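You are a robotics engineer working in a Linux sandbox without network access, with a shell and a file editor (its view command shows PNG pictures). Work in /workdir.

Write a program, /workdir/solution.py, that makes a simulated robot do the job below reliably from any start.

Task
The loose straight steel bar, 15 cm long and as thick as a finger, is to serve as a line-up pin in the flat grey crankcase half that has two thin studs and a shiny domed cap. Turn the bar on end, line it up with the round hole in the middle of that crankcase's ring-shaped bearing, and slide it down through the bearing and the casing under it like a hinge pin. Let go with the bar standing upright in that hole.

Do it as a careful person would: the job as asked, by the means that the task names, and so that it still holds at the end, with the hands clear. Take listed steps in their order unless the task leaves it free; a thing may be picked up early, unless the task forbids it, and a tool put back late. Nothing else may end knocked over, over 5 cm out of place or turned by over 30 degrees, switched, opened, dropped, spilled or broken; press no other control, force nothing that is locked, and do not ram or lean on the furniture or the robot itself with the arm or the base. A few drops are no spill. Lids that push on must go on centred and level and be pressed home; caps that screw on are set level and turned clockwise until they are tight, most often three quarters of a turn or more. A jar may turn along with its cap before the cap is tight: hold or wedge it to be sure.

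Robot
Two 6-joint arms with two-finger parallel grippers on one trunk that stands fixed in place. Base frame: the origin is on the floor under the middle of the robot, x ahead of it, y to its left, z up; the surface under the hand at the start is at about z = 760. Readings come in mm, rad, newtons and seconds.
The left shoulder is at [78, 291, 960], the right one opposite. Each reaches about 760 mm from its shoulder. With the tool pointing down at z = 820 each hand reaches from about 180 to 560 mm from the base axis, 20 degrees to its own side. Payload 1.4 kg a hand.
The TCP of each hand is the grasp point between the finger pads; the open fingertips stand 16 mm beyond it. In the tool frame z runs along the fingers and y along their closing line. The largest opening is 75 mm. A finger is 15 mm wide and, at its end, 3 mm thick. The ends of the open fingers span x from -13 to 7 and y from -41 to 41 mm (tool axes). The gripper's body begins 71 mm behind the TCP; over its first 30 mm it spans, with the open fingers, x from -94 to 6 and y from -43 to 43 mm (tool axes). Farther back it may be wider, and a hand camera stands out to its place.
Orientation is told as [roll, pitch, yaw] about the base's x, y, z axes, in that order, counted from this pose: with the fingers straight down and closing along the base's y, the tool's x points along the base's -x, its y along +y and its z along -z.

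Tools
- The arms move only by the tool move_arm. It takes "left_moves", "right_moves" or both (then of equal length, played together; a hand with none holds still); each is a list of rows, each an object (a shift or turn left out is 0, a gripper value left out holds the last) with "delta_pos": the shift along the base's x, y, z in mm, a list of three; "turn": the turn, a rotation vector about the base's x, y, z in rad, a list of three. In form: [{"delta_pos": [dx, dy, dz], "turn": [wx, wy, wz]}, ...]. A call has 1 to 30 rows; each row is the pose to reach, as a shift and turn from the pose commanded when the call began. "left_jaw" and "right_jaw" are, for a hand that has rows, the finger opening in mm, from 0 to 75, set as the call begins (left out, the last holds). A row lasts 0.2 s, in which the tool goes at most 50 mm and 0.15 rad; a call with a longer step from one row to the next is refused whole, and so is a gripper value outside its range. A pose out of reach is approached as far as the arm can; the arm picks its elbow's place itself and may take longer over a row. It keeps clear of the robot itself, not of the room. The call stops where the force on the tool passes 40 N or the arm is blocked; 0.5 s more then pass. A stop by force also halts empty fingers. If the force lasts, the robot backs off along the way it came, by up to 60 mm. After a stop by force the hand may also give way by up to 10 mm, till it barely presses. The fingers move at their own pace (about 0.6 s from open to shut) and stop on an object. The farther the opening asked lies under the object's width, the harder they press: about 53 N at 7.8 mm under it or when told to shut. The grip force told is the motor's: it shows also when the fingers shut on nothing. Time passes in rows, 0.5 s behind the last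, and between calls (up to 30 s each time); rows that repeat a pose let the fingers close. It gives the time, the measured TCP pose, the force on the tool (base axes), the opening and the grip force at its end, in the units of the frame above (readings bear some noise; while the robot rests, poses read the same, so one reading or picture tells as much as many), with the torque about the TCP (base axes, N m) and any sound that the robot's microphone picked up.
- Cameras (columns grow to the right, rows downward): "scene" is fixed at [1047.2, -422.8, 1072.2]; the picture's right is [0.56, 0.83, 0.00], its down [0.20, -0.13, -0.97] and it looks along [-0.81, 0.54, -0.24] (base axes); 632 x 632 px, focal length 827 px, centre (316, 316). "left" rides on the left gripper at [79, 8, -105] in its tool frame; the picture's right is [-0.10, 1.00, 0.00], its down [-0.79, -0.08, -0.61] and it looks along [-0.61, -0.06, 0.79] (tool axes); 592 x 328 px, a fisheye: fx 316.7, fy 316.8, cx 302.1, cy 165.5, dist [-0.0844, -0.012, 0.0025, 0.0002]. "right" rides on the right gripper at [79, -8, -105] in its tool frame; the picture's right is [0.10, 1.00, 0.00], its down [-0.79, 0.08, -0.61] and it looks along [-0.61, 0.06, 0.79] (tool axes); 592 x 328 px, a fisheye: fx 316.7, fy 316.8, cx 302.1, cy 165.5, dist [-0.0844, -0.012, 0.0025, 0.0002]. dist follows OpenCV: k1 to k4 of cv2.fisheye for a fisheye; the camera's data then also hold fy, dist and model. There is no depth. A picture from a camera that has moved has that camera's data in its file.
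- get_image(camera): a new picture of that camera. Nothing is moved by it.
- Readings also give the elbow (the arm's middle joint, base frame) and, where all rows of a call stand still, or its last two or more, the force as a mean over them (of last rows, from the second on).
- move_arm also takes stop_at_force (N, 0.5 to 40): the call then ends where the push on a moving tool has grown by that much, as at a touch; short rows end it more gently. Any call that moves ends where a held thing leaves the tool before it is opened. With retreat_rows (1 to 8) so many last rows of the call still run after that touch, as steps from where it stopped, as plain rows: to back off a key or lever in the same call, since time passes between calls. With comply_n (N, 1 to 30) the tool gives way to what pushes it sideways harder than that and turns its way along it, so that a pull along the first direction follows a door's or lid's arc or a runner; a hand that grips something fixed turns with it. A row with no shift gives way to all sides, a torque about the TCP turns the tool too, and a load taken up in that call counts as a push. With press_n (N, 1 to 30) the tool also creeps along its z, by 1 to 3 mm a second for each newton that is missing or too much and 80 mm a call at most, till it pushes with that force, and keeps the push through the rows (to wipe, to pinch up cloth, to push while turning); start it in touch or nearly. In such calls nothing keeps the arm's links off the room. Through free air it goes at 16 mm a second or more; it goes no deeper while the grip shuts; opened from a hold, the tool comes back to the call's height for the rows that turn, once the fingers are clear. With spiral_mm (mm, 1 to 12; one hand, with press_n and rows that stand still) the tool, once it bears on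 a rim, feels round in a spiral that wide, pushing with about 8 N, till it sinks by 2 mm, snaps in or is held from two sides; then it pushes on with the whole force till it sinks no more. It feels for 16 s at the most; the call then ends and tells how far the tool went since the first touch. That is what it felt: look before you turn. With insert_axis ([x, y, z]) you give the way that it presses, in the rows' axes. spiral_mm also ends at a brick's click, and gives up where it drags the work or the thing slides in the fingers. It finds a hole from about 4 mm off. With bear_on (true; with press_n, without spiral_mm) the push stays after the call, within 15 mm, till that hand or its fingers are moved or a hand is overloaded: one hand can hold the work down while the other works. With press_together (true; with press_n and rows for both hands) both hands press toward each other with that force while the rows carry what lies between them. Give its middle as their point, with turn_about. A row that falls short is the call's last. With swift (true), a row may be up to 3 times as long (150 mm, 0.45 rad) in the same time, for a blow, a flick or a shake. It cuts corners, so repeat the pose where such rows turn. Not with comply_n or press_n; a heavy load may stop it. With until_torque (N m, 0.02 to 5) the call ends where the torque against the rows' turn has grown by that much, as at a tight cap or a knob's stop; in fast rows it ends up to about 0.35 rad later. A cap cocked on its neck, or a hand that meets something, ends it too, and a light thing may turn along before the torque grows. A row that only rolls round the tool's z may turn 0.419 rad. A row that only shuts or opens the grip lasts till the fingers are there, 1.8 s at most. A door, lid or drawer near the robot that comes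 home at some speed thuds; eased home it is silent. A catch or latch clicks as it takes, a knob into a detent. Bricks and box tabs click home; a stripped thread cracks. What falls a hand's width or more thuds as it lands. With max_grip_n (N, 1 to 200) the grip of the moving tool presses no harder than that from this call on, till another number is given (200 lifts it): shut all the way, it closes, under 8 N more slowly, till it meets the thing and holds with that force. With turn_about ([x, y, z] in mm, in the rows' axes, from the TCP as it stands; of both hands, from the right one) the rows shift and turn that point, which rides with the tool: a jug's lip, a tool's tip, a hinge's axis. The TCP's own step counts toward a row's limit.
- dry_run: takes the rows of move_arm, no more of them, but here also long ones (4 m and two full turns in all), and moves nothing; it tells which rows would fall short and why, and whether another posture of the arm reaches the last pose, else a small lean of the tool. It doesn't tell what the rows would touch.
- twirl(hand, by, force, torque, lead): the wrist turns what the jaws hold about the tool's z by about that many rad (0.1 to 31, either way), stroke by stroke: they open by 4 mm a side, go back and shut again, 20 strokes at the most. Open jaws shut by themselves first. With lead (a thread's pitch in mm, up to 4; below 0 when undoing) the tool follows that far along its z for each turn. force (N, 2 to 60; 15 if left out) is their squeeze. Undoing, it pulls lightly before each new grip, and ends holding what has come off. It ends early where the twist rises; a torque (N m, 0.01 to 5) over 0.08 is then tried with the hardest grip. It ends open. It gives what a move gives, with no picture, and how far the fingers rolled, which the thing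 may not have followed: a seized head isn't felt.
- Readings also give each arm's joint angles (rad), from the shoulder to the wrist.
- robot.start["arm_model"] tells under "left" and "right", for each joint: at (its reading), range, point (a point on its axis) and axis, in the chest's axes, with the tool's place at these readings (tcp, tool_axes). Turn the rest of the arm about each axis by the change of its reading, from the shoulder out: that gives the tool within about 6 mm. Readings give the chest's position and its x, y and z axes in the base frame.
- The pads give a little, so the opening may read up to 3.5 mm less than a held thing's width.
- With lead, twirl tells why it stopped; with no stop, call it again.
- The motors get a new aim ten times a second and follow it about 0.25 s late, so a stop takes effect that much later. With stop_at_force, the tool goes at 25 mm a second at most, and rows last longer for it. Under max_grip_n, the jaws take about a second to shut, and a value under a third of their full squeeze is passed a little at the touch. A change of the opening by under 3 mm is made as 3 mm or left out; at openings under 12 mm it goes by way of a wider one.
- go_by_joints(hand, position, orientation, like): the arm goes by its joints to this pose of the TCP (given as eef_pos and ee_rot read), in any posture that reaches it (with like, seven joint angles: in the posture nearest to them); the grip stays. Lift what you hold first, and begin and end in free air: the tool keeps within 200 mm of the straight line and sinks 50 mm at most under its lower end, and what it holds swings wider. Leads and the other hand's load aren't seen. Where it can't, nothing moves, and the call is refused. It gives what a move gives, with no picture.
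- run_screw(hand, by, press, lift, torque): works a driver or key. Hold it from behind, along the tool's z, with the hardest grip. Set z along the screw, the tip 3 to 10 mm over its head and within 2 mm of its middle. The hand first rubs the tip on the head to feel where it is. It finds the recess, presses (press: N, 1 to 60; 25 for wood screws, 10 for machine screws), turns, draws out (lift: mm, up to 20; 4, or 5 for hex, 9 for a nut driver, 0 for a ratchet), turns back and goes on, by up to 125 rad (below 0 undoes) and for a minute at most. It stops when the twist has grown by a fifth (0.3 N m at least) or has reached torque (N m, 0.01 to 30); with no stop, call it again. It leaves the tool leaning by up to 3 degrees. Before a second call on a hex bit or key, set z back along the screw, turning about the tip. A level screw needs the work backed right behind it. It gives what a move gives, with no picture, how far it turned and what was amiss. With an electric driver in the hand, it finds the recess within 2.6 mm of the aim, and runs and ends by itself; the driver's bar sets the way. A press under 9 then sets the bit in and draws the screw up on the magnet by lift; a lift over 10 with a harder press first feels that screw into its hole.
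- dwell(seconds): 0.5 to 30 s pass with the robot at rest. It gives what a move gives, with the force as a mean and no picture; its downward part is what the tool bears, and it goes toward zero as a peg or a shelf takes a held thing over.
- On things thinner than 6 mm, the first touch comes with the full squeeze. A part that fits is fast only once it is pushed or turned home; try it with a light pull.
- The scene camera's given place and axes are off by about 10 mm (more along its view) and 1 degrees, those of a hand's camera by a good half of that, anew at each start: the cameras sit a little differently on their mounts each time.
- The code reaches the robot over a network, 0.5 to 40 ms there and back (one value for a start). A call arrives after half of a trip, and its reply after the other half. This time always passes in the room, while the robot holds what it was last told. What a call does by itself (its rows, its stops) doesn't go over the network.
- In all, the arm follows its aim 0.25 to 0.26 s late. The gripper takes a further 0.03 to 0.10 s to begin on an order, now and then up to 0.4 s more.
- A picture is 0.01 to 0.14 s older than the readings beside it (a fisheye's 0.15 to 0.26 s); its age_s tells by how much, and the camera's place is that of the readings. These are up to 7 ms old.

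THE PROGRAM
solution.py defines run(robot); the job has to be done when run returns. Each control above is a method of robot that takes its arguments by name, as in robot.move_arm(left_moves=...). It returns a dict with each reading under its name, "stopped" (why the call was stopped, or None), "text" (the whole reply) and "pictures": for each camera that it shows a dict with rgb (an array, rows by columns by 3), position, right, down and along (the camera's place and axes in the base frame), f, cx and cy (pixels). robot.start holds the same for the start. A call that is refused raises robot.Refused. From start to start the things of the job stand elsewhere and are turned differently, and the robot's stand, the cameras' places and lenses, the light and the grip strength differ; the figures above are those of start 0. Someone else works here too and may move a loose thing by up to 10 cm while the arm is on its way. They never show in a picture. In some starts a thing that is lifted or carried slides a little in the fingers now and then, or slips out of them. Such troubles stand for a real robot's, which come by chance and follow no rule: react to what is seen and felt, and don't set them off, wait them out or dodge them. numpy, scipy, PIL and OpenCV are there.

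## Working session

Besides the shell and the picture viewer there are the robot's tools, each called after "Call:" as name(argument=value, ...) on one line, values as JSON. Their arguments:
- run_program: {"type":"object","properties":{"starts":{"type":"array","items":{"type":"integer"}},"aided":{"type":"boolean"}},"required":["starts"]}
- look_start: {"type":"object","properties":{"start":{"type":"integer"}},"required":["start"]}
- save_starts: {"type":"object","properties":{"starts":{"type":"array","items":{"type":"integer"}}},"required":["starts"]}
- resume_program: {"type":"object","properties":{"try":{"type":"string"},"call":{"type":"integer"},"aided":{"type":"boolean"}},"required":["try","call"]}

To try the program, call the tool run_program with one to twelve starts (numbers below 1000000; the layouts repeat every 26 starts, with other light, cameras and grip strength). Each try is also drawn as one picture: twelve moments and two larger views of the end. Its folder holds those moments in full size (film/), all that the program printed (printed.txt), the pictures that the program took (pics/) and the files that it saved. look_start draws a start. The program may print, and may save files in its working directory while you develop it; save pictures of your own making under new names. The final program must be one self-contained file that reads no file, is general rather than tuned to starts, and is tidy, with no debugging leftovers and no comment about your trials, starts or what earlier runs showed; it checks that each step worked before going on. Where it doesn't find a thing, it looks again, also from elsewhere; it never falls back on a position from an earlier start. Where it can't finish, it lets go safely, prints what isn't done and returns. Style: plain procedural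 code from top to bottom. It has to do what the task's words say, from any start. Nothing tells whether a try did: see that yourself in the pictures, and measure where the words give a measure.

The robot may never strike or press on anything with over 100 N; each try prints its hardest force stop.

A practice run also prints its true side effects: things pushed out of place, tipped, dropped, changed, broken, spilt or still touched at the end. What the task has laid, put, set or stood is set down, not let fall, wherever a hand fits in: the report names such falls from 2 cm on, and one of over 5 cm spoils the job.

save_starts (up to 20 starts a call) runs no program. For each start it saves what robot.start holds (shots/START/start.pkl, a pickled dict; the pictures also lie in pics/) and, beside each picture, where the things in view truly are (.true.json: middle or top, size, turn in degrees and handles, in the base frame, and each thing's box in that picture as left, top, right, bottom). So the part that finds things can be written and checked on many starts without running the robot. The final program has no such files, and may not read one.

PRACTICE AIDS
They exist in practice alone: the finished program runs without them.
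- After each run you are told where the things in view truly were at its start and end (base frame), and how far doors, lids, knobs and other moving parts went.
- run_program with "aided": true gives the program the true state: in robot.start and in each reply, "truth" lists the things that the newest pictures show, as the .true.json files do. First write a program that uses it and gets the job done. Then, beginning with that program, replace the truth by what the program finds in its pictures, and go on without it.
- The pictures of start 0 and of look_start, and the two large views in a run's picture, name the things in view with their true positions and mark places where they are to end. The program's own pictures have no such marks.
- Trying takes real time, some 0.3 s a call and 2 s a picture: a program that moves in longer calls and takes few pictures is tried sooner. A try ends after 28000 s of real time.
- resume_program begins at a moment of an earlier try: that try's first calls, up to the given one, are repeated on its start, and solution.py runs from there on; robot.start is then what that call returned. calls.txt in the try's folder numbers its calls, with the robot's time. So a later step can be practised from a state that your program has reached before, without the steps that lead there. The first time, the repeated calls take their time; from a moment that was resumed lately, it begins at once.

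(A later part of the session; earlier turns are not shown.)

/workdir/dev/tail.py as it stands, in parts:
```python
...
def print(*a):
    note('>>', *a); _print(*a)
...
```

Call:
run_program(starts=[311,312,313,314,315,316,317,318,319,320,321,322])

```text
start 311: the program ran to its end; ended at 162 s after 93 calls; force stops 0; side effects: none; picture: runs/032_start311/film.png
truly, at the start (base frame, mm): extension bar middle [540.0, 147.0, 769.0], turned 14.0 degrees; stator seat on the outer side of the flywheel side top [657.0, -57.0, 777.0], turned -90.0 degrees; domed hub cap middle [652.0, -162.0, 798.0], turned -90.0 degrees; flywheel side crankcase middle [630.0, -100.0, 789.0], turned -90.0 degrees; steel strap middle [727.0, -169.0, 819.0], turned -45.0 degrees
truly, at the end (base frame, mm): extension bar middle [658.0, -54.0, 835.0], turned 156.0 degrees; stator seat on the outer side of the flywheel side top [657.0, -57.0, 777.0], turned -90.0 degrees; domed hub cap middle [652.0, -162.0, 798.0], turned -90.0 degrees; gear cluster middle [680.0, 200.0, 805.0], turned -90.0 degrees
truly, parts that move: roller lever turns from 0 (shut) to 18 (open) degrees: 0.1 at the start, 0.1 to 0.1 on the way, 0.1 at the end; selector wheel turns from -36 (shut) to 36 (open) degrees: 0 at the start, 0 to 0 on the way, 0 at the end
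Laying the bar so that it can be taken by its thin end.
Over the bore: 26.7 mm off its middle, leaning 2.9 degrees.
Over the bore: 4.1 mm off its middle, leaning 0.5 degrees.
Let go: 1.0 mm off the bore's middle, leaning 0.6 degrees.
Done: the bar stands upright in the bore.

start 312: the program ran to its end; ended at 117 s after 60 calls; force stops 0; side effects: none; picture: runs/032_start312/film.png
truly, at the start (base frame, mm): extension bar middle [360.0, 18.0, 769.0], turned 149.0 degrees; stator seat on the outer side of the flywheel side top [657.0, -7.0, 777.0], turned -90.0 degrees; domed hub cap middle [652.0, -112.0, 798.0], turned -90.0 degrees; gear cluster middle [680.0, 250.0, 805.0], turned -90.0 degrees; flywheel side crankcase middle [630.0, -50.0, 789.0], turned -90.0 degrees
truly, at the end (base frame, mm): extension bar middle [659.0, -8.0, 835.0], turned -149.0 degrees; stator seat on the outer side of the flywheel side top [657.0, -7.0, 777.0], turned -90.0 degrees; gear cluster middle [680.0, 250.0, 805.0], turned -90.0 degrees; spark plug middle [400.0, 750.0, 810.0], turned -70.0 degrees; cylinder head middle [400.0, 750.0, 782.0], turned -70.0 degrees
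truly, parts that move: lever roller turns from 0 (shut) to 360 (open) degrees: 0.1 at the start, 0.1 to 0.1 on the way, 0.1 at the end; selector wheel turns from -36 (shut) to 36 (open) degrees: 0 at the start, 0 to 0 on the way, 0 at the end; roller lever turns from 0 (shut) to 18 (open) degrees: 0.1 at the start, 0.1 to 0.1 on the way, 0.1 at the end
Over the bore: 7.9 mm off its middle, leaning 1.5 degrees.
Over the bore: 1.9 mm off its middle, leaning 0.6 degrees.
Let go: 3.0 mm off the bore's middle, leaning 0.0 degrees.
Done: the bar stands upright in the bore.

start 313: the program ran to its end; ended at 113 s after 68 calls; force stops 0; side effects: none; picture: runs/032_start313/film.png
truly, at the start (base frame, mm): extension bar middle [438.0, 223.0, 769.0], turned 85.0 degrees; stator seat on the outer side of the flywheel side top [657.0, -57.0, 777.0], turned -90.0 degrees; domed hub cap middle [652.0, -162.0, 798.0], turned -90.0 degrees; gear cluster middle [680.0, 200.0, 805.0], turned -90.0 degrees; flywheel side crankcase middle [630.0, -100.0, 789.0], turned -90.0 degrees
truly, at the end (base frame, mm): extension bar middle [661.0, -55.0, 835.0], turned 64.0 degrees; spark plug middle [400.0, 700.0, 810.0], turned -70.0 degrees; cylinder head middle [400.0, 700.0, 782.0], turned -70.0 degrees; domed hub cap middle [652.0, -162.0, 798.0], turned -90.0 degrees; gear cluster middle [680.0, 200.0, 805.0], turned -90.0 degrees
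truly, parts that move: selector wheel turns from -36 (shut) to 36 (open) degrees: 0 at the start, 0 to 0 on the way, 0 at the end; roller lever turns from 0 (shut) to 18 (open) degrees: 0.1 at the start, 0.1 to 0.1 on the way, 0.1 at the end
Over the bore: 20.7 mm off its middle, leaning 7.2 degrees.
Over the bore: 1.0 mm off its middle, leaning 1.1 degrees.
Let go: 2.2 mm off the bore's middle, leaning 0.0 degrees.
Done: the bar stands upright in the bore.

start 314: the program ran to its end; ended at 188 s after 111 calls; force stops 0; side effects: none; picture: runs/032_start314/film.png
truly, at the start (base frame, mm): extension bar middle [461.0, 104.0, 769.0], turned -37.0 degrees; stator seat on the outer side of the flywheel side top [607.0, -107.0, 777.0], turned -90.0 degrees; gear cluster middle [630.0, 150.0, 805.0], turned -90.0 degrees; domed hub cap middle [602.0, -212.0, 798.0], turned -90.0 degrees; flywheel side crankcase middle [580.0, -150.0, 789.0], turned -90.0 degrees
truly, at the end (base frame, mm): extension bar middle [609.0, -107.0, 835.0], turned 55.0 degrees; spark plug middle [350.0, 650.0, 810.0], turned -70.0 degrees; cylinder head middle [350.0, 650.0, 782.0], turned -70.0 degrees; domed hub cap middle [602.0, -212.0, 798.0], turned -90.0 degrees; gear cluster middle [630.0, 150.0, 805.0], turned -90.0 degrees; steel strap middle [677.0, -219.0, 819.0], turned -45.0 degrees; flywheel side crankcase middle [580.0, -150.0, 789.0], turned -90.0 degrees
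truly, parts that move: roller lever turns from 0 (shut) to 18 (open) degrees: 0.1 at the start, 0.1 to 0.1 on the way, 0.1 at the end; selector wheel turns from -36 (shut) to 36 (open) degrees: 0 at the start, 0 to 0 on the way, 0 at the end
The bar couldn't be picked up there; looking for it again.
Laying the bar so that it can be taken by its thin end.
Over the bore: 7.3 mm off its middle, leaning 2.3 degrees.
Over the bore: 0.3 mm off its middle, leaning 0.4 degrees.
Let go: 4.9 mm off the bore's middle, leaning 1.3 degrees.
Done: the bar stands upright in the bore.

start 315: the program ran to its end; ended at 121 s after 69 calls; force stops 0; side effects: none; picture: runs/032_start315/film.png
truly, at the start (base frame, mm): extension bar middle [364.0, 151.0, 769.0], turned 16.0 degrees; stator seat on the outer side of the flywheel side top [657.0, -57.0, 777.0], turned -90.0 degrees; gear cluster middle [680.0, 200.0, 805.0], turned -90.0 degrees; domed hub cap middle [652.0, -162.0, 798.0], turned -90.0 degrees
truly, at the end (base frame, mm): extension bar middle [659.0, -61.0, 835.0], turned -126.0 degrees; spark plug middle [400.0, 700.0, 810.0], turned -70.0 degrees; cylinder head middle [400.0, 700.0, 782.0], turned -70.0 degrees; domed hub cap middle [652.0, -162.0, 798.0], turned -90.0 degrees; gear cluster middle [680.0, 200.0, 805.0], turned -90.0 degrees
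truly, parts that move: selector wheel turns from -36 (shut) to 36 (open) degrees: 0 at the start, 0 to 0 on the way, 0 at the end; lever roller turns from 0 (shut) to 360 (open) degrees: 0.1 at the start, 0.1 to 0.1 on the way, 0.1 at the end; roller lever turns from 0 (shut) to 18 (open) degrees: 0.1 at the start, 0.1 to 0.1 on the way, 0.1 at the end
The bar couldn't be picked up there; looking for it again.
Over the bore: 14.3 mm off its middle, leaning 2.7 degrees.
Over the bore: 1.4 mm off its middle, leaning 0.3 degrees.
Let go: 3.1 mm off the bore's middle, leaning 1.5 degrees.
Done: the bar stands upright in the bore.

start 316: the program ran to its end; ended at 151 s after 92 calls; force stops 0; side effects: none; picture: runs/032_start316/film.png
truly, at the start (base frame, mm): extension bar middle [287.0, 124.0, 769.0], turned 128.0 degrees; stator seat on the outer side of the flywheel side top [607.0, -57.0, 777.0], turned -90.0 degrees; gear cluster middle [630.0, 200.0, 805.0], turned -90.0 degrees; domed hub cap middle [602.0, -162.0, 798.0], turned -90.0 degrees; flywheel side crankcase middle [580.0, -100.0, 789.0], turned -90.0 degrees
truly, at the end (base frame, mm): extension bar middle [610.0, -57.0, 835.0], turned 99.0 degrees; stator seat on the outer side of the flywheel side top [607.0, -57.0, 777.0], turned -90.0 degrees; domed hub cap middle [602.0, -162.0, 798.0], turned -90.0 degrees; gear cluster middle [630.0, 200.0, 805.0], turned -90.0 degrees; steel strap middle [677.0, -169.0, 819.0], turned -45.0 degrees
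truly, parts that move: selector wheel turns from -36 (shut) to 36 (open) degrees: 0 at the start, 0 to 0 on the way, 0 at the end; roller lever turns from 0 (shut) to 18 (open) degrees: 0.1 at the start, 0.1 to 0.1 on the way, 0.1 at the end
Laying the bar so that it can be taken by its thin end.
Over the bore: 11.2 mm off its middle, leaning 0.1 degrees.
Over the bore: 1.8 mm off its middle, leaning 1.8 degrees.
Let go: 3.2 mm off the bore's middle, leaning 0.0 degrees.
Done: the bar stands upright in the bore.

start 317: the program ran to its end; ended at 108 s after 59 calls; force stops 0; side effects: none; picture: runs/032_start317/film.png
truly, at the start (base frame, mm): extension bar middle [313.0, 129.0, 769.0], turned 72.0 degrees; stator seat on the outer side of the flywheel side top [607.0, -57.0, 777.0], turned -90.0 degrees; domed hub cap middle [602.0, -162.0, 798.0], turned -90.0 degrees; flywheel side crankcase middle [580.0, -100.0, 789.0], turned -90.0 degrees; gear cluster middle [630.0, 200.0, 805.0], turned -90.0 degrees; steel strap middle [677.0, -169.0, 819.0], turned -45.0 degrees
truly, at the end (base frame, mm): extension bar middle [609.0, -57.0, 835.0], turned 138.0 degrees; stator seat on the outer side of the flywheel side top [607.0, -57.0, 777.0], turned -90.0 degrees; spark plug middle [350.0, 700.0, 810.0], turned -70.0 degrees; domed hub cap middle [602.0, -162.0, 798.0], turned -90.0 degrees; cylinder head middle [350.0, 700.0, 782.0], turned -70.0 degrees; gear cluster middle [630.0, 200.0, 805.0], turned -90.0 degrees; steel strap middle [677.0, -169.0, 819.0], turned -45.0 degrees
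truly, parts that move: selector wheel turns from -36 (shut) to 36 (open) degrees: 0 at the start, 0 to 0 on the way, 0 at the end; lever roller turns from 0 (shut) to 360 (open) degrees: 0.1 at the start, 0.1 to 0.1 on the way, 0.1 at the end; roller lever turns from 0 (shut) to 18 (open) degrees: 0.1 at the start, 0.1 to 0.1 on the way, 0.1 at the end
Over the bore: 23.0 mm off its middle, leaning 1.9 degrees.
Over the bore: 1.0 mm off its middle, leaning 0.2 degrees.
Let go: 3.3 mm off the bore's middle, leaning 0.0 degrees.
Done: the bar stands upright in the bore.

start 318: the program ran to its end; ended at 186 s after 109 calls; force stops 0; side effects: none; picture: runs/032_start318/film.png
truly, at the start (base frame, mm): extension bar middle [434.0, 237.0, 769.0], turned 147.0 degrees; stator seat on the outer side of the flywheel side top [707.0, -7.0, 777.0], turned -90.0 degrees; gear cluster middle [730.0, 250.0, 805.0], turned -90.0 degrees
truly, at the end (base frame, mm): extension bar middle [704.0, -5.0, 835.0], turned 124.0 degrees
truly, parts that move: selector wheel turns from -36 (shut) to 36 (open) degrees: 0 at the start, 0 to 0 on the way, 0 at the end; roller lever turns from 0 (shut) to 18 (open) degrees: 0.1 at the start, 0.1 to 0.1 on the way, 0.1 at the end
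The bar couldn't be picked up there; looking for it again.
Laying the bar so that it can be taken by its thin end.
Over the bore: 15.3 mm off its middle, leaning 5.8 degrees.
Over the bore: 3.1 mm off its middle, leaning 0.7 degrees.
Let go: 3.4 mm off the bore's middle, leaning 0.0 degrees.
Done: the bar stands upright in the bore.

start 319: the program ran to its end; ended at 121 s after 63 calls; force stops 0; side effects: none; picture: runs/032_start319/film.png
truly, at the start (base frame, mm): extension bar middle [396.0, 58.0, 769.0], turned 126.0 degrees; stator seat on the outer side of the flywheel side top [657.0, -57.0, 777.0], turned -90.0 degrees; gear cluster middle [680.0, 200.0, 805.0], turned -90.0 degrees; domed hub cap middle [652.0, -162.0, 798.0], turned -90.0 degrees
truly, at the end (base frame, mm): extension bar middle [659.0, -59.0, 835.0], turned -165.0 degrees; stator seat on the outer side of the flywheel side top [657.0, -57.0, 777.0], turned -90.0 degrees; domed hub cap middle [652.0, -162.0, 798.0], turned -90.0 degrees; gear cluster middle [680.0, 200.0, 805.0], turned -90.0 degrees
truly, parts that move: selector wheel turns from -36 (shut) to 36 (open) degrees: 0 at the start, 0 to 0 on the way, 0 at the end; lever roller turns from 0 (shut) to 360 (open) degrees: 0.1 at the start, 0.1 to 0.1 on the way, 0.1 at the end; roller lever turns from 0 (shut) to 18 (open) degrees: 0.1 at the start, 0.1 to 0.1 on the way, 0.1 at the end
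Over the bore: 11.1 mm off its middle, leaning 1.0 degrees.
Over the bore: 1.2 mm off its middle, leaning 0.2 degrees.
Let go: 1.0 mm off the bore's middle, leaning 1.5 degrees.
Done: the bar stands upright in the bore.

start 320: the program ran to its end; ended at 134 s after 78 calls; force stops 0; side effects: none; picture: runs/032_start320/film.png
truly, at the start (base frame, mm): extension bar middle [389.0, 29.0, 769.0], turned -152.0 degrees; stator seat on the outer side of the flywheel side top [657.0, -57.0, 777.0], turned -90.0 degrees; domed hub cap middle [652.0, -162.0, 798.0], turned -90.0 degrees; flywheel side crankcase middle [630.0, -100.0, 789.0], turned -90.0 degrees; gear cluster middle [680.0, 200.0, 805.0], turned -90.0 degrees; steel strap middle [727.0, -169.0, 819.0], turned -45.0 degrees
truly, at the end (base frame, mm): extension bar middle [658.0, -57.0, 835.0], turned 154.0 degrees; domed hub cap middle [652.0, -162.0, 798.0], turned -90.0 degrees; gear cluster middle [680.0, 200.0, 805.0], turned -90.0 degrees
truly, parts that move: selector wheel turns from -36 (shut) to 36 (open) degrees: 0 at the start, 0 to 0 on the way, 0 at the end; roller lever turns from 0 (shut) to 18 (open) degrees: 0.1 at the start, 0.1 to 0.1 on the way, 0.1 at the end
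The bar has slipped out; looking for it again.
Over the bore: 17.6 mm off its middle, leaning 6.0 degrees.
Over the bore: 4.1 mm off its middle, leaning 1.6 degrees.
Let go: 3.1 mm off the bore's middle, leaning 0.7 degrees.
Done: the bar stands upright in the bore.

start 321: the program ran to its end; ended at 195 s after 117 calls; force stops 0; side effects: none; picture: runs/032_start321/film.png
truly, at the start (base frame, mm): extension bar middle [315.0, 61.0, 769.0], turned -142.0 degrees; stator seat on the outer side of the flywheel side top [607.0, -107.0, 777.0], turned -90.0 degrees; domed hub cap middle [602.0, -212.0, 798.0], turned -90.0 degrees; flywheel side crankcase middle [580.0, -150.0, 789.0], turned -90.0 degrees; steel strap middle [677.0, -219.0, 819.0], turned -45.0 degrees; gear cluster middle [630.0, 150.0, 805.0], turned -90.0 degrees
truly, at the end (base frame, mm): extension bar middle [611.0, -110.0, 835.0], turned -47.0 degrees; stator seat on the outer side of the flywheel side top [607.0, -107.0, 777.0], turned -90.0 degrees; spark plug middle [350.0, 650.0, 810.0], turned -70.0 degrees; cylinder head middle [350.0, 650.0, 782.0], turned -70.0 degrees; domed hub cap middle [602.0, -212.0, 798.0], turned -90.0 degrees; gear cluster middle [630.0, 150.0, 805.0], turned -90.0 degrees; steel strap middle [677.0, -219.0, 819.0], turned -45.0 degrees; flywheel side crankcase middle [580.0, -150.0, 789.0], turned -90.0 degrees
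truly, parts that move: selector wheel turns from -36 (shut) to 36 (open) degrees: 0 at the start, 0 to 0 on the way, 0 at the end; lever roller turns from 0 (shut) to 360 (open) degrees: 0.1 at the start, 0.1 to 0.1 on the way, 0.1 at the end; roller lever turns from 0 (shut) to 18 (open) degrees: 0.1 at the start, 0.1 to 0.1 on the way, 0.1 at the end
The bar has slipped out; looking for it again.
Laying the bar so that it can be taken by its thin end.
Over the bore: 14.6 mm off its middle, leaning 2.0 degrees.
Over the bore: 1.5 mm off its middle, leaning 1.2 degrees.
Let go: 3.3 mm off the bore's middle, leaning 0.0 degrees.
Done: the bar stands upright in the bore.

start 322: the program ran to its end; ended at 167 s after 97 calls; force stops 0; side effects: none; picture: runs/032_start322/film.png
truly, at the start (base frame, mm): extension bar middle [492.0, 102.0, 769.0], turned -116.0 degrees; stator seat on the outer side of the flywheel side top [657.0, -107.0, 777.0], turned -90.0 degrees; spark plug middle [400.0, 650.0, 810.0], turned -70.0 degrees; cylinder head middle [400.0, 650.0, 782.0], turned -70.0 degrees; domed hub cap middle [652.0, -212.0, 798.0], turned -90.0 degrees; flywheel side crankcase middle [630.0, -150.0, 789.0], turned -90.0 degrees
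truly, at the end (base frame, mm): extension bar middle [661.0, -105.0, 835.0], turned 46.0 degrees; stator seat on the outer side of the flywheel side top [657.0, -107.0, 777.0], turned -90.0 degrees; domed hub cap middle [652.0, -212.0, 798.0], turned -90.0 degrees
truly, parts that move: selector wheel turns from -36 (shut) to 36 (open) degrees: 0 at the start, 0 to 0 on the way, 0 at the end; roller lever turns from 0 (shut) to 18 (open) degrees: 0.1 at the start, 0.1 to 0.1 on the way, 0.1 at the end
The bar couldn't be picked up there; looking for it again.
The bar has slipped out; looking for it again.
Over the bore: 11.0 mm off its middle, leaning 7.5 degrees.
Over the bore: 1.1 mm off its middle, leaning 0.5 degrees.
Let go: 2.2 mm off the bore's middle, leaning 0.0 degrees.
Done: the bar stands upright in the bore.
```

```bash
cd /workdir && md5sum solution.py dev/final_v2.py
```

```text
7532e3245d678ef263514b111aad185e  solution.py
7532e3245d678ef263514b111aad185e  dev/final_v2.py
```

Call:
run_program(starts=[323,324,325,326,327,328,329,330,331,332,333,334])

```text
start 323: the program ran to its end; ended at 173 s after 99 calls; force stops 0; side effects: none; picture: runs/033_start323/film.png
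truly, at the start (base frame, mm): extension bar middle [405.0, 46.0, 769.0], turned -156.0 degrees; stator seat on the outer side of the flywheel side top [707.0, -107.0, 777.0], turned -90.0 degrees; spark plug middle [450.0, 650.0, 810.0], turned -70.0 degrees; cylinder head middle [450.0, 650.0, 782.0], turned -70.0 degrees; domed hub cap middle [702.0, -212.0, 798.0], turned -90.0 degrees; flywheel side crankcase middle [680.0, -150.0, 789.0], turned -90.0 degrees
truly, at the end (base frame, mm): extension bar middle [709.0, -108.0, 835.0], turned -156.0 degrees; stator seat on the outer side of the flywheel side top [707.0, -107.0, 777.0], turned -90.0 degrees
truly, parts that move: lever roller turns from 0 (shut) to 360 (open) degrees: 0.1 at the start, 0.1 to 0.1 on the way, 0.1 at the end; roller lever turns from 0 (shut) to 18 (open) degrees: 0.1 at the start, 0.1 to 0.1 on the way, 0.1 at the end; selector wheel turns from -36 (shut) to 36 (open) degrees: 0 at the start, 0 to 0 on the way, 0 at the end
Laying the bar so that it can be taken by its thin end.
Over the bore: 19.9 mm off its middle, leaning 6.1 degrees.
Over the bore: 6.0 mm off its middle, leaning 1.3 degrees.
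Let go: 3.4 mm off the bore's middle, leaning 0.0 degrees.
Done: the bar stands upright in the bore.

start 324: the program ran to its end; ended at 176 s after 106 calls; force stops 0; side effects: none; picture: runs/033_start324/film.png
truly, at the start (base frame, mm): extension bar middle [349.0, 73.0, 769.0], turned 65.0 degrees; stator seat on the outer side of the flywheel side top [657.0, -57.0, 777.0], turned -90.0 degrees; domed hub cap middle [652.0, -162.0, 798.0], turned -90.0 degrees; flywheel side crankcase middle [630.0, -100.0, 789.0], turned -90.0 degrees; gear cluster middle [680.0, 200.0, 805.0], turned -90.0 degrees; steel strap middle [727.0, -169.0, 819.0], turned -45.0 degrees
truly, at the end (base frame, mm): extension bar middle [663.0, -61.0, 835.0], turned -47.0 degrees; stator seat on the outer side of the flywheel side top [657.0, -57.0, 777.0], turned -90.0 degrees; spark plug middle [400.0, 700.0, 810.0], turned -70.0 degrees; cylinder head middle [400.0, 700.0, 782.0], turned -70.0 degrees; domed hub cap middle [652.0, -162.0, 798.0], turned -90.0 degrees; gear cluster middle [680.0, 200.0, 805.0], turned -90.0 degrees
truly, parts that move: selector wheel turns from -36 (shut) to 36 (open) degrees: 0 at the start, 0 to 0 on the way, 0 at the end; roller lever turns from 0 (shut) to 18 (open) degrees: 0.1 at the start, 0.1 to 0.1 on the way, 0.1 at the end; lever roller turns from 0 (shut) to 360 (open) degrees: 0.1 at the start, 0.1 to 0.1 on the way, 0.1 at the end
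The bar couldn't be picked up there; looking for it again.
Laying the bar so that it can be taken by its thin end.
Over the bore: 7.2 mm off its middle, leaning 3.4 degrees.
Over the bore: 3.4 mm off its middle, leaning 1.5 degrees.
Let go: 2.7 mm off the bore's middle, leaning 1.3 degrees.
Done: the bar stands upright in the bore.

start 325: the program ran to its end; ended at 150 s after 93 calls; force stops 0; side effects: none; picture: runs/033_start325/film.png
truly, at the start (base frame, mm): extension bar middle [429.0, 29.0, 769.0], turned -100.0 degrees; stator seat on the outer side of the flywheel side top [657.0, -57.0, 777.0], turned -90.0 degrees; domed hub cap middle [652.0, -162.0, 798.0], turned -90.0 degrees; flywheel side crankcase middle [630.0, -100.0, 789.0], turned -90.0 degrees; gear cluster middle [680.0, 200.0, 805.0], turned -90.0 degrees
truly, at the end (base frame, mm): extension bar middle [658.0, -59.0, 835.0], turned -123.0 degrees; stator seat on the outer side of the flywheel side top [657.0, -57.0, 777.0], turned -90.0 degrees; domed hub cap middle [652.0, -162.0, 798.0], turned -90.0 degrees; gear cluster middle [680.0, 200.0, 805.0], turned -90.0 degrees
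truly, parts that move: selector wheel turns from -36 (shut) to 36 (open) degrees: 0 at the start, 0 to 0 on the way, 0 at the end; roller lever turns from 0 (shut) to 18 (open) degrees: 0.1 at the start, 0.1 to 0.1 on the way, 0.1 at the end
Laying the bar so that it can be taken by its thin end.
Over the bore: 9.0 mm off its middle, leaning 7.3 degrees.
Over the bore: 1.9 mm off its middle, leaning 0.6 degrees.
Let go: 2.1 mm off the bore's middle, leaning 0.0 degrees.
Done: the bar stands upright in the bore.

start 326: the program ran to its end; ended at 164 s after 107 calls; force stops 0; side effects: none; picture: runs/033_start326/film.png
truly, at the start (base frame, mm): extension bar middle [327.0, 249.0, 769.0], turned 40.0 degrees; stator seat on the outer side of the flywheel side top [607.0, -7.0, 777.0], turned -90.0 degrees; gear cluster middle [630.0, 250.0, 805.0], turned -90.0 degrees; domed hub cap middle [602.0, -112.0, 798.0], turned -90.0 degrees; flywheel side crankcase middle [580.0, -50.0, 789.0], turned -90.0 degrees; steel strap middle [677.0, -119.0, 819.0], turned -45.0 degrees
truly, at the end (base frame, mm): extension bar middle [609.0, -6.0, 835.0], turned 156.0 degrees; stator seat on the outer side of the flywheel side top [607.0, -7.0, 777.0], turned -90.0 degrees; gear cluster middle [630.0, 250.0, 805.0], turned -90.0 degrees; domed hub cap middle [602.0, -112.0, 798.0], turned -90.0 degrees; spark plug middle [350.0, 750.0, 810.0], turned -70.0 degrees; cylinder head middle [350.0, 750.0, 782.0], turned -70.0 degrees
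truly, parts that move: selector wheel turns from -36 (shut) to 36 (open) degrees: 0 at the start, 0 to 0 on the way, 0 at the end; lever roller turns from 0 (shut) to 360 (open) degrees: 0.1 at the start, 0.1 to 0.1 on the way, 0.1 at the end; roller lever turns from 0 (shut) to 18 (open) degrees: 0.1 at the start, 0.1 to 0.1 on the way, 0.1 at the end
The bar has slipped out; looking for it again.
The bar has slipped out; looking for it again.
Over the bore: 21.6 mm off its middle, leaning 7.8 degrees.
Over the bore: 2.1 mm off its middle, leaning 0.3 degrees.
Let go: 2.2 mm off the bore's middle, leaning 0.0 degrees.
Done: the bar stands upright in the bore.

start 327: the program ran to its end; ended at 150 s after 73 calls; force stops 0; side effects: none; picture: runs/033_start327/film.png
truly, at the start (base frame, mm): extension bar middle [417.0, 72.0, 769.0], turned -166.0 degrees; stator seat on the outer side of the flywheel side top [707.0, -107.0, 777.0], turned -90.0 degrees
truly, at the end (base frame, mm): extension bar middle [714.0, -106.0, 835.0], turned 21.0 degrees; stator seat on the outer side of the flywheel side top [707.0, -107.0, 777.0], turned -90.0 degrees
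truly, parts that move: lever roller turns from 0 (shut) to 360 (open) degrees: 0.1 at the start, 0.1 to 0.1 on the way, 0.1 at the end; selector wheel turns from -36 (shut) to 36 (open) degrees: 0 at the start, 0 to 0 on the way, 0 at the end; roller lever turns from 0 (shut) to 18 (open) degrees: 0.1 at the start, 0.1 to 0.1 on the way, 0.1 at the end
The bar couldn't be picked up there; looking for it again.
Over the bore: 1.5 mm off its middle, leaning 2.0 degrees.
Over the bore: 1.6 mm off its middle, leaning 0.1 degrees.
Let go: 5.0 mm off the bore's middle, leaning 0.0 degrees.
Done: the bar stands upright in the bore.

start 328: the program ran to its end; ended at 153 s after 92 calls; force stops 0; side effects: none; picture: runs/033_start328/film.png
truly, at the start (base frame, mm): extension bar middle [351.0, 155.0, 769.0], turned 148.0 degrees; stator seat on the outer side of the flywheel side top [657.0, -57.0, 777.0], turned -90.0 degrees; domed hub cap middle [652.0, -162.0, 798.0], turned -90.0 degrees; flywheel side crankcase middle [630.0, -100.0, 789.0], turned -90.0 degrees; gear cluster middle [680.0, 200.0, 805.0], turned -90.0 degrees; steel strap middle [727.0, -169.0, 819.0], turned -45.0 degrees
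truly, at the end (base frame, mm): extension bar middle [659.0, -53.0, 835.0], turned 105.0 degrees; stator seat on the outer side of the flywheel side top [657.0, -57.0, 777.0], turned -90.0 degrees; domed hub cap middle [652.0, -162.0, 798.0], turned -90.0 degrees; gear cluster middle [680.0, 200.0, 805.0], turned -90.0 degrees
truly, parts that move: selector wheel turns from -36 (shut) to 36 (open) degrees: 0 at the start, 0 to 0 on the way, 0 at the end; roller lever turns from 0 (shut) to 18 (open) degrees: 0.1 at the start, 0.1 to 0.1 on the way, 0.1 at the end
Laying the bar so that it can be taken by its thin end.
Over the bore: 7.9 mm off its middle, leaning 1.5 degrees.
Over the bore: 2.2 mm off its middle, leaning 0.4 degrees.
Let go: 2.6 mm off the bore's middle, leaning 1.2 degrees.
Done: the bar stands upright in the bore.

start 329: the program ran to its end; ended at 165 s after 98 calls; force stops 0; side effects: none; picture: runs/033_start329/film.png
truly, at the start (base frame, mm): extension bar middle [538.0, 271.0, 769.0], turned 129.0 degrees; stator seat on the outer side of the flywheel side top [707.0, -7.0, 777.0], turned -90.0 degrees; spark plug middle [450.0, 750.0, 810.0], turned -70.0 degrees; cylinder head middle [450.0, 750.0, 782.0], turned -70.0 degrees
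truly, at the end (base frame, mm): extension bar middle [708.0, -7.0, 835.0], turned 161.0 degrees
truly, parts that move: roller lever turns from 0 (shut) to 18 (open) degrees: 0.1 at the start, 0.1 to 0.1 on the way, 0.1 at the end; selector wheel turns from -36 (shut) to 36 (open) degrees: 0 at the start, 0 to 0 on the way, 0 at the end
Laying the bar so that it can be taken by its thin end.
Over the bore: 28.8 mm off its middle, leaning 2.9 degrees.
Over the bore: 0.8 mm off its middle, leaning 0.4 degrees.
Let go: 3.2 mm off the bore's middle, leaning 0.0 degrees.
Done: the bar stands upright in the bore.

start 330: the program ran to its end; ended at 422 s after 234 calls; force stops 0; side effects: none; picture: runs/033_start330/film.png
truly, at the start (base frame, mm): extension bar middle [428.0, 59.0, 769.0], turned 134.0 degrees; domed hub cap middle [702.0, -212.0, 798.0], turned -90.0 degrees; flywheel side crankcase middle [680.0, -150.0, 789.0], turned -90.0 degrees
truly, at the end (base frame, mm): extension bar middle [710.0, -108.0, 835.0], turned -85.0 degrees; spark plug middle [450.0, 650.0, 810.0], turned -70.0 degrees; cylinder head middle [450.0, 650.0, 782.0], turned -70.0 degrees
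truly, parts that move: roller lever turns from 0 (shut) to 18 (open) degrees: 0.1 at the start, 0.1 to 0.1 on the way, 0.1 at the end; selector wheel turns from -36 (shut) to 36 (open) degrees: 0 at the start, 0 to 0 on the way, 0 at the end; lever roller turns from 0 (shut) to 360 (open) degrees: 0.1 at the start, 0.1 to 0.1 on the way, 0.1 at the end
The bar couldn't be picked up there; looking for it again.
The bar has slipped out; looking for it again.
Laying the bar so that it can be taken by its thin end.
The bar has slipped out; looking for it again.
The bar has slipped out; looking for it again.
The bar has slipped out; looking for it again.
Laying the bar so that it can be taken by its thin end.
Over the bore: 26.1 mm off its middle, leaning 8.3 degrees.
Over the bore: 3.5 mm off its middle, leaning 0.8 degrees.
Let go: 2.2 mm off the bore's middle, leaning 0.0 degrees.
Done: the bar stands upright in the bore.

start 331: the program ran to its end; ended at 115 s after 63 calls; force stops 0; side effects: none; picture: runs/033_start331/film.png
truly, at the start (base frame, mm): extension bar middle [305.0, 31.0, 769.0], turned 13.0 degrees; domed hub cap middle [602.0, -212.0, 798.0], turned -90.0 degrees; gear cluster middle [630.0, 150.0, 805.0], turned -90.0 degrees; flywheel side crankcase middle [580.0, -150.0, 789.0], turned -90.0 degrees; steel strap middle [677.0, -219.0, 819.0], turned -45.0 degrees
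truly, at the end (base frame, mm): extension bar middle [607.0, -107.0, 835.0], turned 130.0 degrees; stator seat on the outer side of the flywheel side top [607.0, -107.0, 777.0], turned -90.0 degrees; domed hub cap middle [602.0, -212.0, 798.0], turned -90.0 degrees; gear cluster middle [630.0, 150.0, 805.0], turned -90.0 degrees; steel strap middle [677.0, -219.0, 819.0], turned -45.0 degrees; flywheel side crankcase middle [580.0, -150.0, 789.0], turned -90.0 degrees
truly, parts that move: selector wheel turns from -36 (shut) to 36 (open) degrees: 0 at the start, 0 to 0 on the way, 0 at the end; roller lever turns from 0 (shut) to 18 (open) degrees: 0.1 at the start, 0.1 to 0.1 on the way, 0.1 at the end
Over the bore: 6.9 mm off its middle, leaning 4.0 degrees.
Over the bore: 1.4 mm off its middle, leaning 1.4 degrees.
Let go: 2.0 mm off the bore's middle, leaning 0.0 degrees.
Done: the bar stands upright in the bore.

start 332: the program ran to its end; ended at 107 s after 59 calls; force stops 0; side effects: none; picture: runs/033_start332/film.png
truly, at the start (base frame, mm): extension bar middle [276.0, 89.0, 769.0], turned -98.0 degrees; stator seat on the outer side of the flywheel side top [607.0, -57.0, 777.0], turned -90.0 degrees; gear cluster middle [630.0, 200.0, 805.0], turned -90.0 degrees; domed hub cap middle [602.0, -162.0, 798.0], turned -90.0 degrees; flywheel side crankcase middle [580.0, -100.0, 789.0], turned -90.0 degrees
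truly, at the end (base frame, mm): extension bar middle [609.0, -56.0, 835.0], turned 138.0 degrees; spark plug middle [350.0, 700.0, 810.0], turned -70.0 degrees; domed hub cap middle [602.0, -162.0, 798.0], turned -90.0 degrees; cylinder head middle [350.0, 700.0, 782.0], turned -70.0 degrees; gear cluster middle [630.0, 200.0, 805.0], turned -90.0 degrees; steel strap middle [677.0, -169.0, 819.0], turned -45.0 degrees
truly, parts that move: selector wheel turns from -36 (shut) to 36 (open) degrees: 0 at the start, 0 to 0 on the way, 0 at the end; roller lever turns from 0 (shut) to 18 (open) degrees: 0.1 at the start, 0.1 to 0.1 on the way, 0.1 at the end
Over the bore: 21.9 mm off its middle, leaning 3.5 degrees.
Over the bore: 1.7 mm off its middle, leaning 0.3 degrees.
Let go: 3.0 mm off the bore's middle, leaning 0.0 degrees.
Done: the bar stands upright in the bore.

start 333: the program ran to its end; ended at 328 s after 196 calls; force stops 0; side effects: none; picture: runs/033_start333/film.png
truly, at the start (base frame, mm): extension bar middle [516.0, 152.0, 769.0], turned -168.0 degrees; stator seat on the outer side of the flywheel side top [657.0, -57.0, 777.0], turned -90.0 degrees; spark plug middle [400.0, 700.0, 810.0], turned -70.0 degrees; cylinder head middle [400.0, 700.0, 782.0], turned -70.0 degrees; domed hub cap middle [652.0, -162.0, 798.0], turned -90.0 degrees; flywheel side crankcase middle [630.0, -100.0, 789.0], turned -90.0 degrees
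truly, at the end (base frame, mm): extension bar middle [660.0, -56.0, 835.0], turned -40.0 degrees; stator seat on the outer side of the flywheel side top [657.0, -57.0, 777.0], turned -90.0 degrees; spark plug middle [400.0, 700.0, 810.0], turned -70.0 degrees; cylinder head middle [400.0, 700.0, 782.0], turned -70.0 degrees; domed hub cap middle [652.0, -162.0, 798.0], turned -90.0 degrees; gear cluster middle [680.0, 200.0, 805.0], turned -90.0 degrees
truly, parts that move: roller lever turns from 0 (shut) to 18 (open) degrees: 0.1 at the start, 0.1 to 0.1 on the way, 0.1 at the end; selector wheel turns from -36 (shut) to 36 (open) degrees: 0 at the start, 0 to 0 on the way, 0 at the end; lever roller turns from 0 (shut) to 360 (open) degrees: 0.1 at the start, 0.1 to 0.1 on the way, 0.1 at the end
Laying the bar so that it can be taken by its thin end.
The bar couldn't be picked up there; looking for it again.
Laying the bar so that it can be taken by its thin end.
The bar has slipped out; looking for it again.
The bar couldn't be picked up there; looking for it again.
The bar has slipped out; looking for it again.
Over the bore: 18.2 mm off its middle, leaning 6.8 degrees.
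Over the bore: 1.3 mm off its middle, leaning 0.2 degrees.
Let go: 0.8 mm off the bore's middle, leaning 0.6 degrees.
Done: the bar stands upright in the bore.

start 334: the program ran to its end; ended at 108 s after 59 calls; force stops 0; side effects: none; picture: runs/033_start334/film.png
truly, at the start (base frame, mm): extension bar middle [370.0, -50.0, 769.0], turned 106.0 degrees; stator seat on the outer side of the flywheel side top [607.0, -57.0, 777.0], turned -90.0 degrees; domed hub cap middle [602.0, -162.0, 798.0], turned -90.0 degrees; gear cluster middle [630.0, 200.0, 805.0], turned -90.0 degrees; flywheel side crankcase middle [580.0, -100.0, 789.0], turned -90.0 degrees; steel strap middle [677.0, -169.0, 819.0], turned -45.0 degrees
truly, at the end (base frame, mm): extension bar middle [609.0, -56.0, 835.0], turned -149.0 degrees; stator seat on the outer side of the flywheel side top [607.0, -57.0, 777.0], turned -90.0 degrees; domed hub cap middle [602.0, -162.0, 798.0], turned -90.0 degrees; gear cluster middle [630.0, 200.0, 805.0], turned -90.0 degrees; steel strap middle [677.0, -169.0, 819.0], turned -45.0 degrees
truly, parts that move: selector wheel turns from -36 (shut) to 36 (open) degrees: 0 at the start, 0 to 0 on the way, 0 at the end; roller lever turns from 0 (shut) to 18 (open) degrees: 0.1 at the start, 0.1 to 0.1 on the way, 0.1 at the end; lever roller turns from 0 (shut) to 360 (open) degrees: 0.1 at the start, 0.1 to 0.1 on the way, 0.1 at the end
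Over the bore: 11.0 mm off its middle, leaning 2.9 degrees.
Over the bore: 1.4 mm off its middle, leaning 0.1 degrees.
Let go: 4.1 mm off the bore's middle, leaning 0.0 degrees.
Done: the bar stands upright in the bore.
```

Call:
run_program(starts=[335,336])

```text
start 335: the program ran to its end; ended at 173 s after 96 calls; force stops 0; side effects: none; picture: runs/034_start335/film.png
truly, at the start (base frame, mm): extension bar middle [577.0, 166.0, 769.0], turned 24.0 degrees; stator seat on the outer side of the flywheel side top [707.0, -7.0, 777.0], turned -90.0 degrees
truly, at the end (base frame, mm): extension bar middle [708.0, -1.0, 835.0], turned 121.0 degrees; stator seat on the outer side of the flywheel side top [707.0, -7.0, 777.0], turned -90.0 degrees
truly, parts that move: roller lever turns from 0 (shut) to 18 (open) degrees: 0.1 at the start, 0.1 to 0.1 on the way, 0.1 at the end; selector wheel turns from -36 (shut) to 36 (open) degrees: 0 at the start, 0 to 0 on the way, 0 at the end; lever roller turns from 0 (shut) to 360 (open) degrees: 0.1 at the start, 0.1 to 0.1 on the way, 0.1 at the end
Laying the bar so that it can be taken by its thin end.
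Over the bore: 17.9 mm off its middle, leaning 1.4 degrees.
Over the bore: 1.2 mm off its middle, leaning 1.7 degrees.
Let go: 3.6 mm off the bore's middle, leaning 0.0 degrees.
Done: the bar stands upright in the bore.

start 336: the program ran to its end; ended at 256 s after 162 calls; force stops 0; side effects: none; picture: runs/034_start336/film.png
truly, at the start (base frame, mm): extension bar middle [311.0, 110.0, 769.0], turned -170.0 degrees; stator seat on the outer side of the flywheel side top [607.0, -7.0, 777.0], turned -90.0 degrees; domed hub cap middle [602.0, -112.0, 798.0], turned -90.0 degrees; flywheel side crankcase middle [580.0, -50.0, 789.0], turned -90.0 degrees; gear cluster middle [630.0, 250.0, 805.0], turned -90.0 degrees; steel strap middle [677.0, -119.0, 819.0], turned -45.0 degrees
truly, at the end (base frame, mm): extension bar middle [611.0, -12.0, 835.0], turned -92.0 degrees; stator seat on the outer side of the flywheel side top [614.0, -4.0, 777.0], turned -91.0 degrees; gear cluster middle [630.0, 250.0, 805.0], turned -90.0 degrees; domed hub cap middle [610.0, -109.0, 798.0], turned -92.0 degrees; spark plug middle [350.0, 750.0, 810.0], turned -70.0 degrees; cylinder head middle [350.0, 750.0, 782.0], turned -70.0 degrees
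truly, parts that move: roller lever turns from 0 (shut) to 18 (open) degrees: 0.1 at the start, 0.1 to 0.1 on the way, 0.1 at the end; selector wheel turns from -36 (shut) to 36 (open) degrees: 0 at the start, 0 to 0 on the way, 0 at the end; lever roller turns from 0 (shut) to 360 (open) degrees: 0.1 at the start, 0.1 to 0.1 on the way, 0.1 at the end
Laying the bar so that it can be taken by its thin end.
The bar couldn't be picked up there; looking for it again.
The bar has slipped out; looking for it again.
Laying the bar so that it can be taken by its thin end.
Over the bore: 13.5 mm off its middle, leaning 4.8 degrees.
Over the bore: 0.7 mm off its middle, leaning 0.8 degrees.
Let go: 7.8 mm off the bore's middle, leaning 0.0 degrees.
Done: the bar stands upright in the bore.
```

View /workdir/runs/034_start336/film.png

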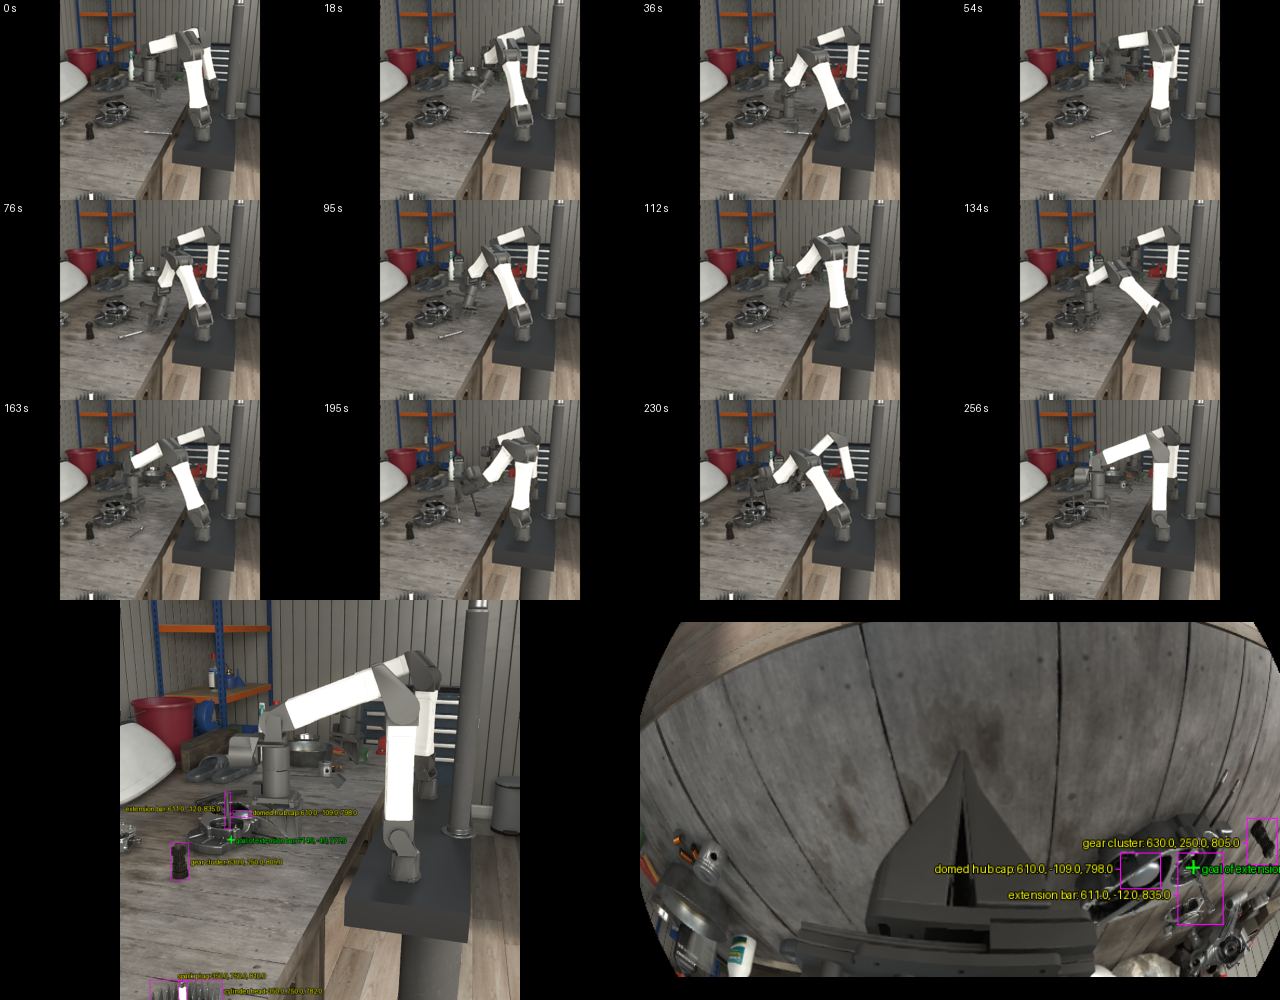

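```bash
cd /workdir && python3 - <<'P'
from PIL import Image, ImageDraw
import glob
fs=sorted(glob.glob('runs/034_start336/pics/*.png'))[3:]
print(len(fs))
W=Image.new('RGB',(444*4,246*((len(fs)+3)//4)))
for i,f in enumerate(fs):
    im=Image.open(f).convert('RGB').resize((444,246),Image.LANCZOS); ImageDraw.Draw(im).text((5,5),f.split('/')[-1],fill=(255,255,0)); W.paste(im,((i%4)*444,(i//4)*246))
W.save('dev/v336.png')
P
ls runs/034_start336/film; tail -50 runs/034_start336/calls.txt | tr '\n' ';'
```

```text
24
00_0s.png
01_18s.png
02_36s.png
03_54s.png
04_76s.png
05_95s.png
06_112s.png
07_134s.png
08_163s.png
09_195s.png
10_230s.png
11_256s.png
113 170.2 s get_image;114 174.1 s move_arm;115 175.6 s move_arm;116 176.6 s move_arm;117 176.6 s get_image;118 177.9 s move_arm;119 178.8 s move_arm;120 179.8 s move_arm;121 180.5 s move_arm;122 181.2 s move_arm;123 181.9 s move_arm;124 182.7 s move_arm;125 183.4 s move_arm;126 184.1 s move_arm;127 186.1 s move_arm;128 187.8 s move_arm;129 194.8 s move_arm;130 196.1 s move_arm;131 202.1 s move_arm;132 205.8 s move_arm;133 205.8 s get_image;134 209.9 s move_arm;135 209.9 s get_image;136 211.6 s move_arm;137 214.7 s move_arm;138 214.8 s get_image;139 218.6 s move_arm;140 218.6 s get_image;141 221.2 s move_arm;142 222.1 s move_arm;143 222.1 s get_image;144 226.0 s move_arm;145 226.0 s get_image;146 228.4 s move_arm;147 229.3 s move_arm;148 230.2 s move_arm;149 231.2 s move_arm;150 231.9 s move_arm;151 232.6 s move_arm;152 233.3 s move_arm;153 234.1 s move_arm;154 234.8 s move_arm;155 236.8 s move_arm;156 238.7 s move_arm;157 243.0 s move_arm;158 243.0 s get_image;159 246.9 s move_arm;160 246.9 s get_image;161 254.8 s move_arm;162 256.0 s move_arm;
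```

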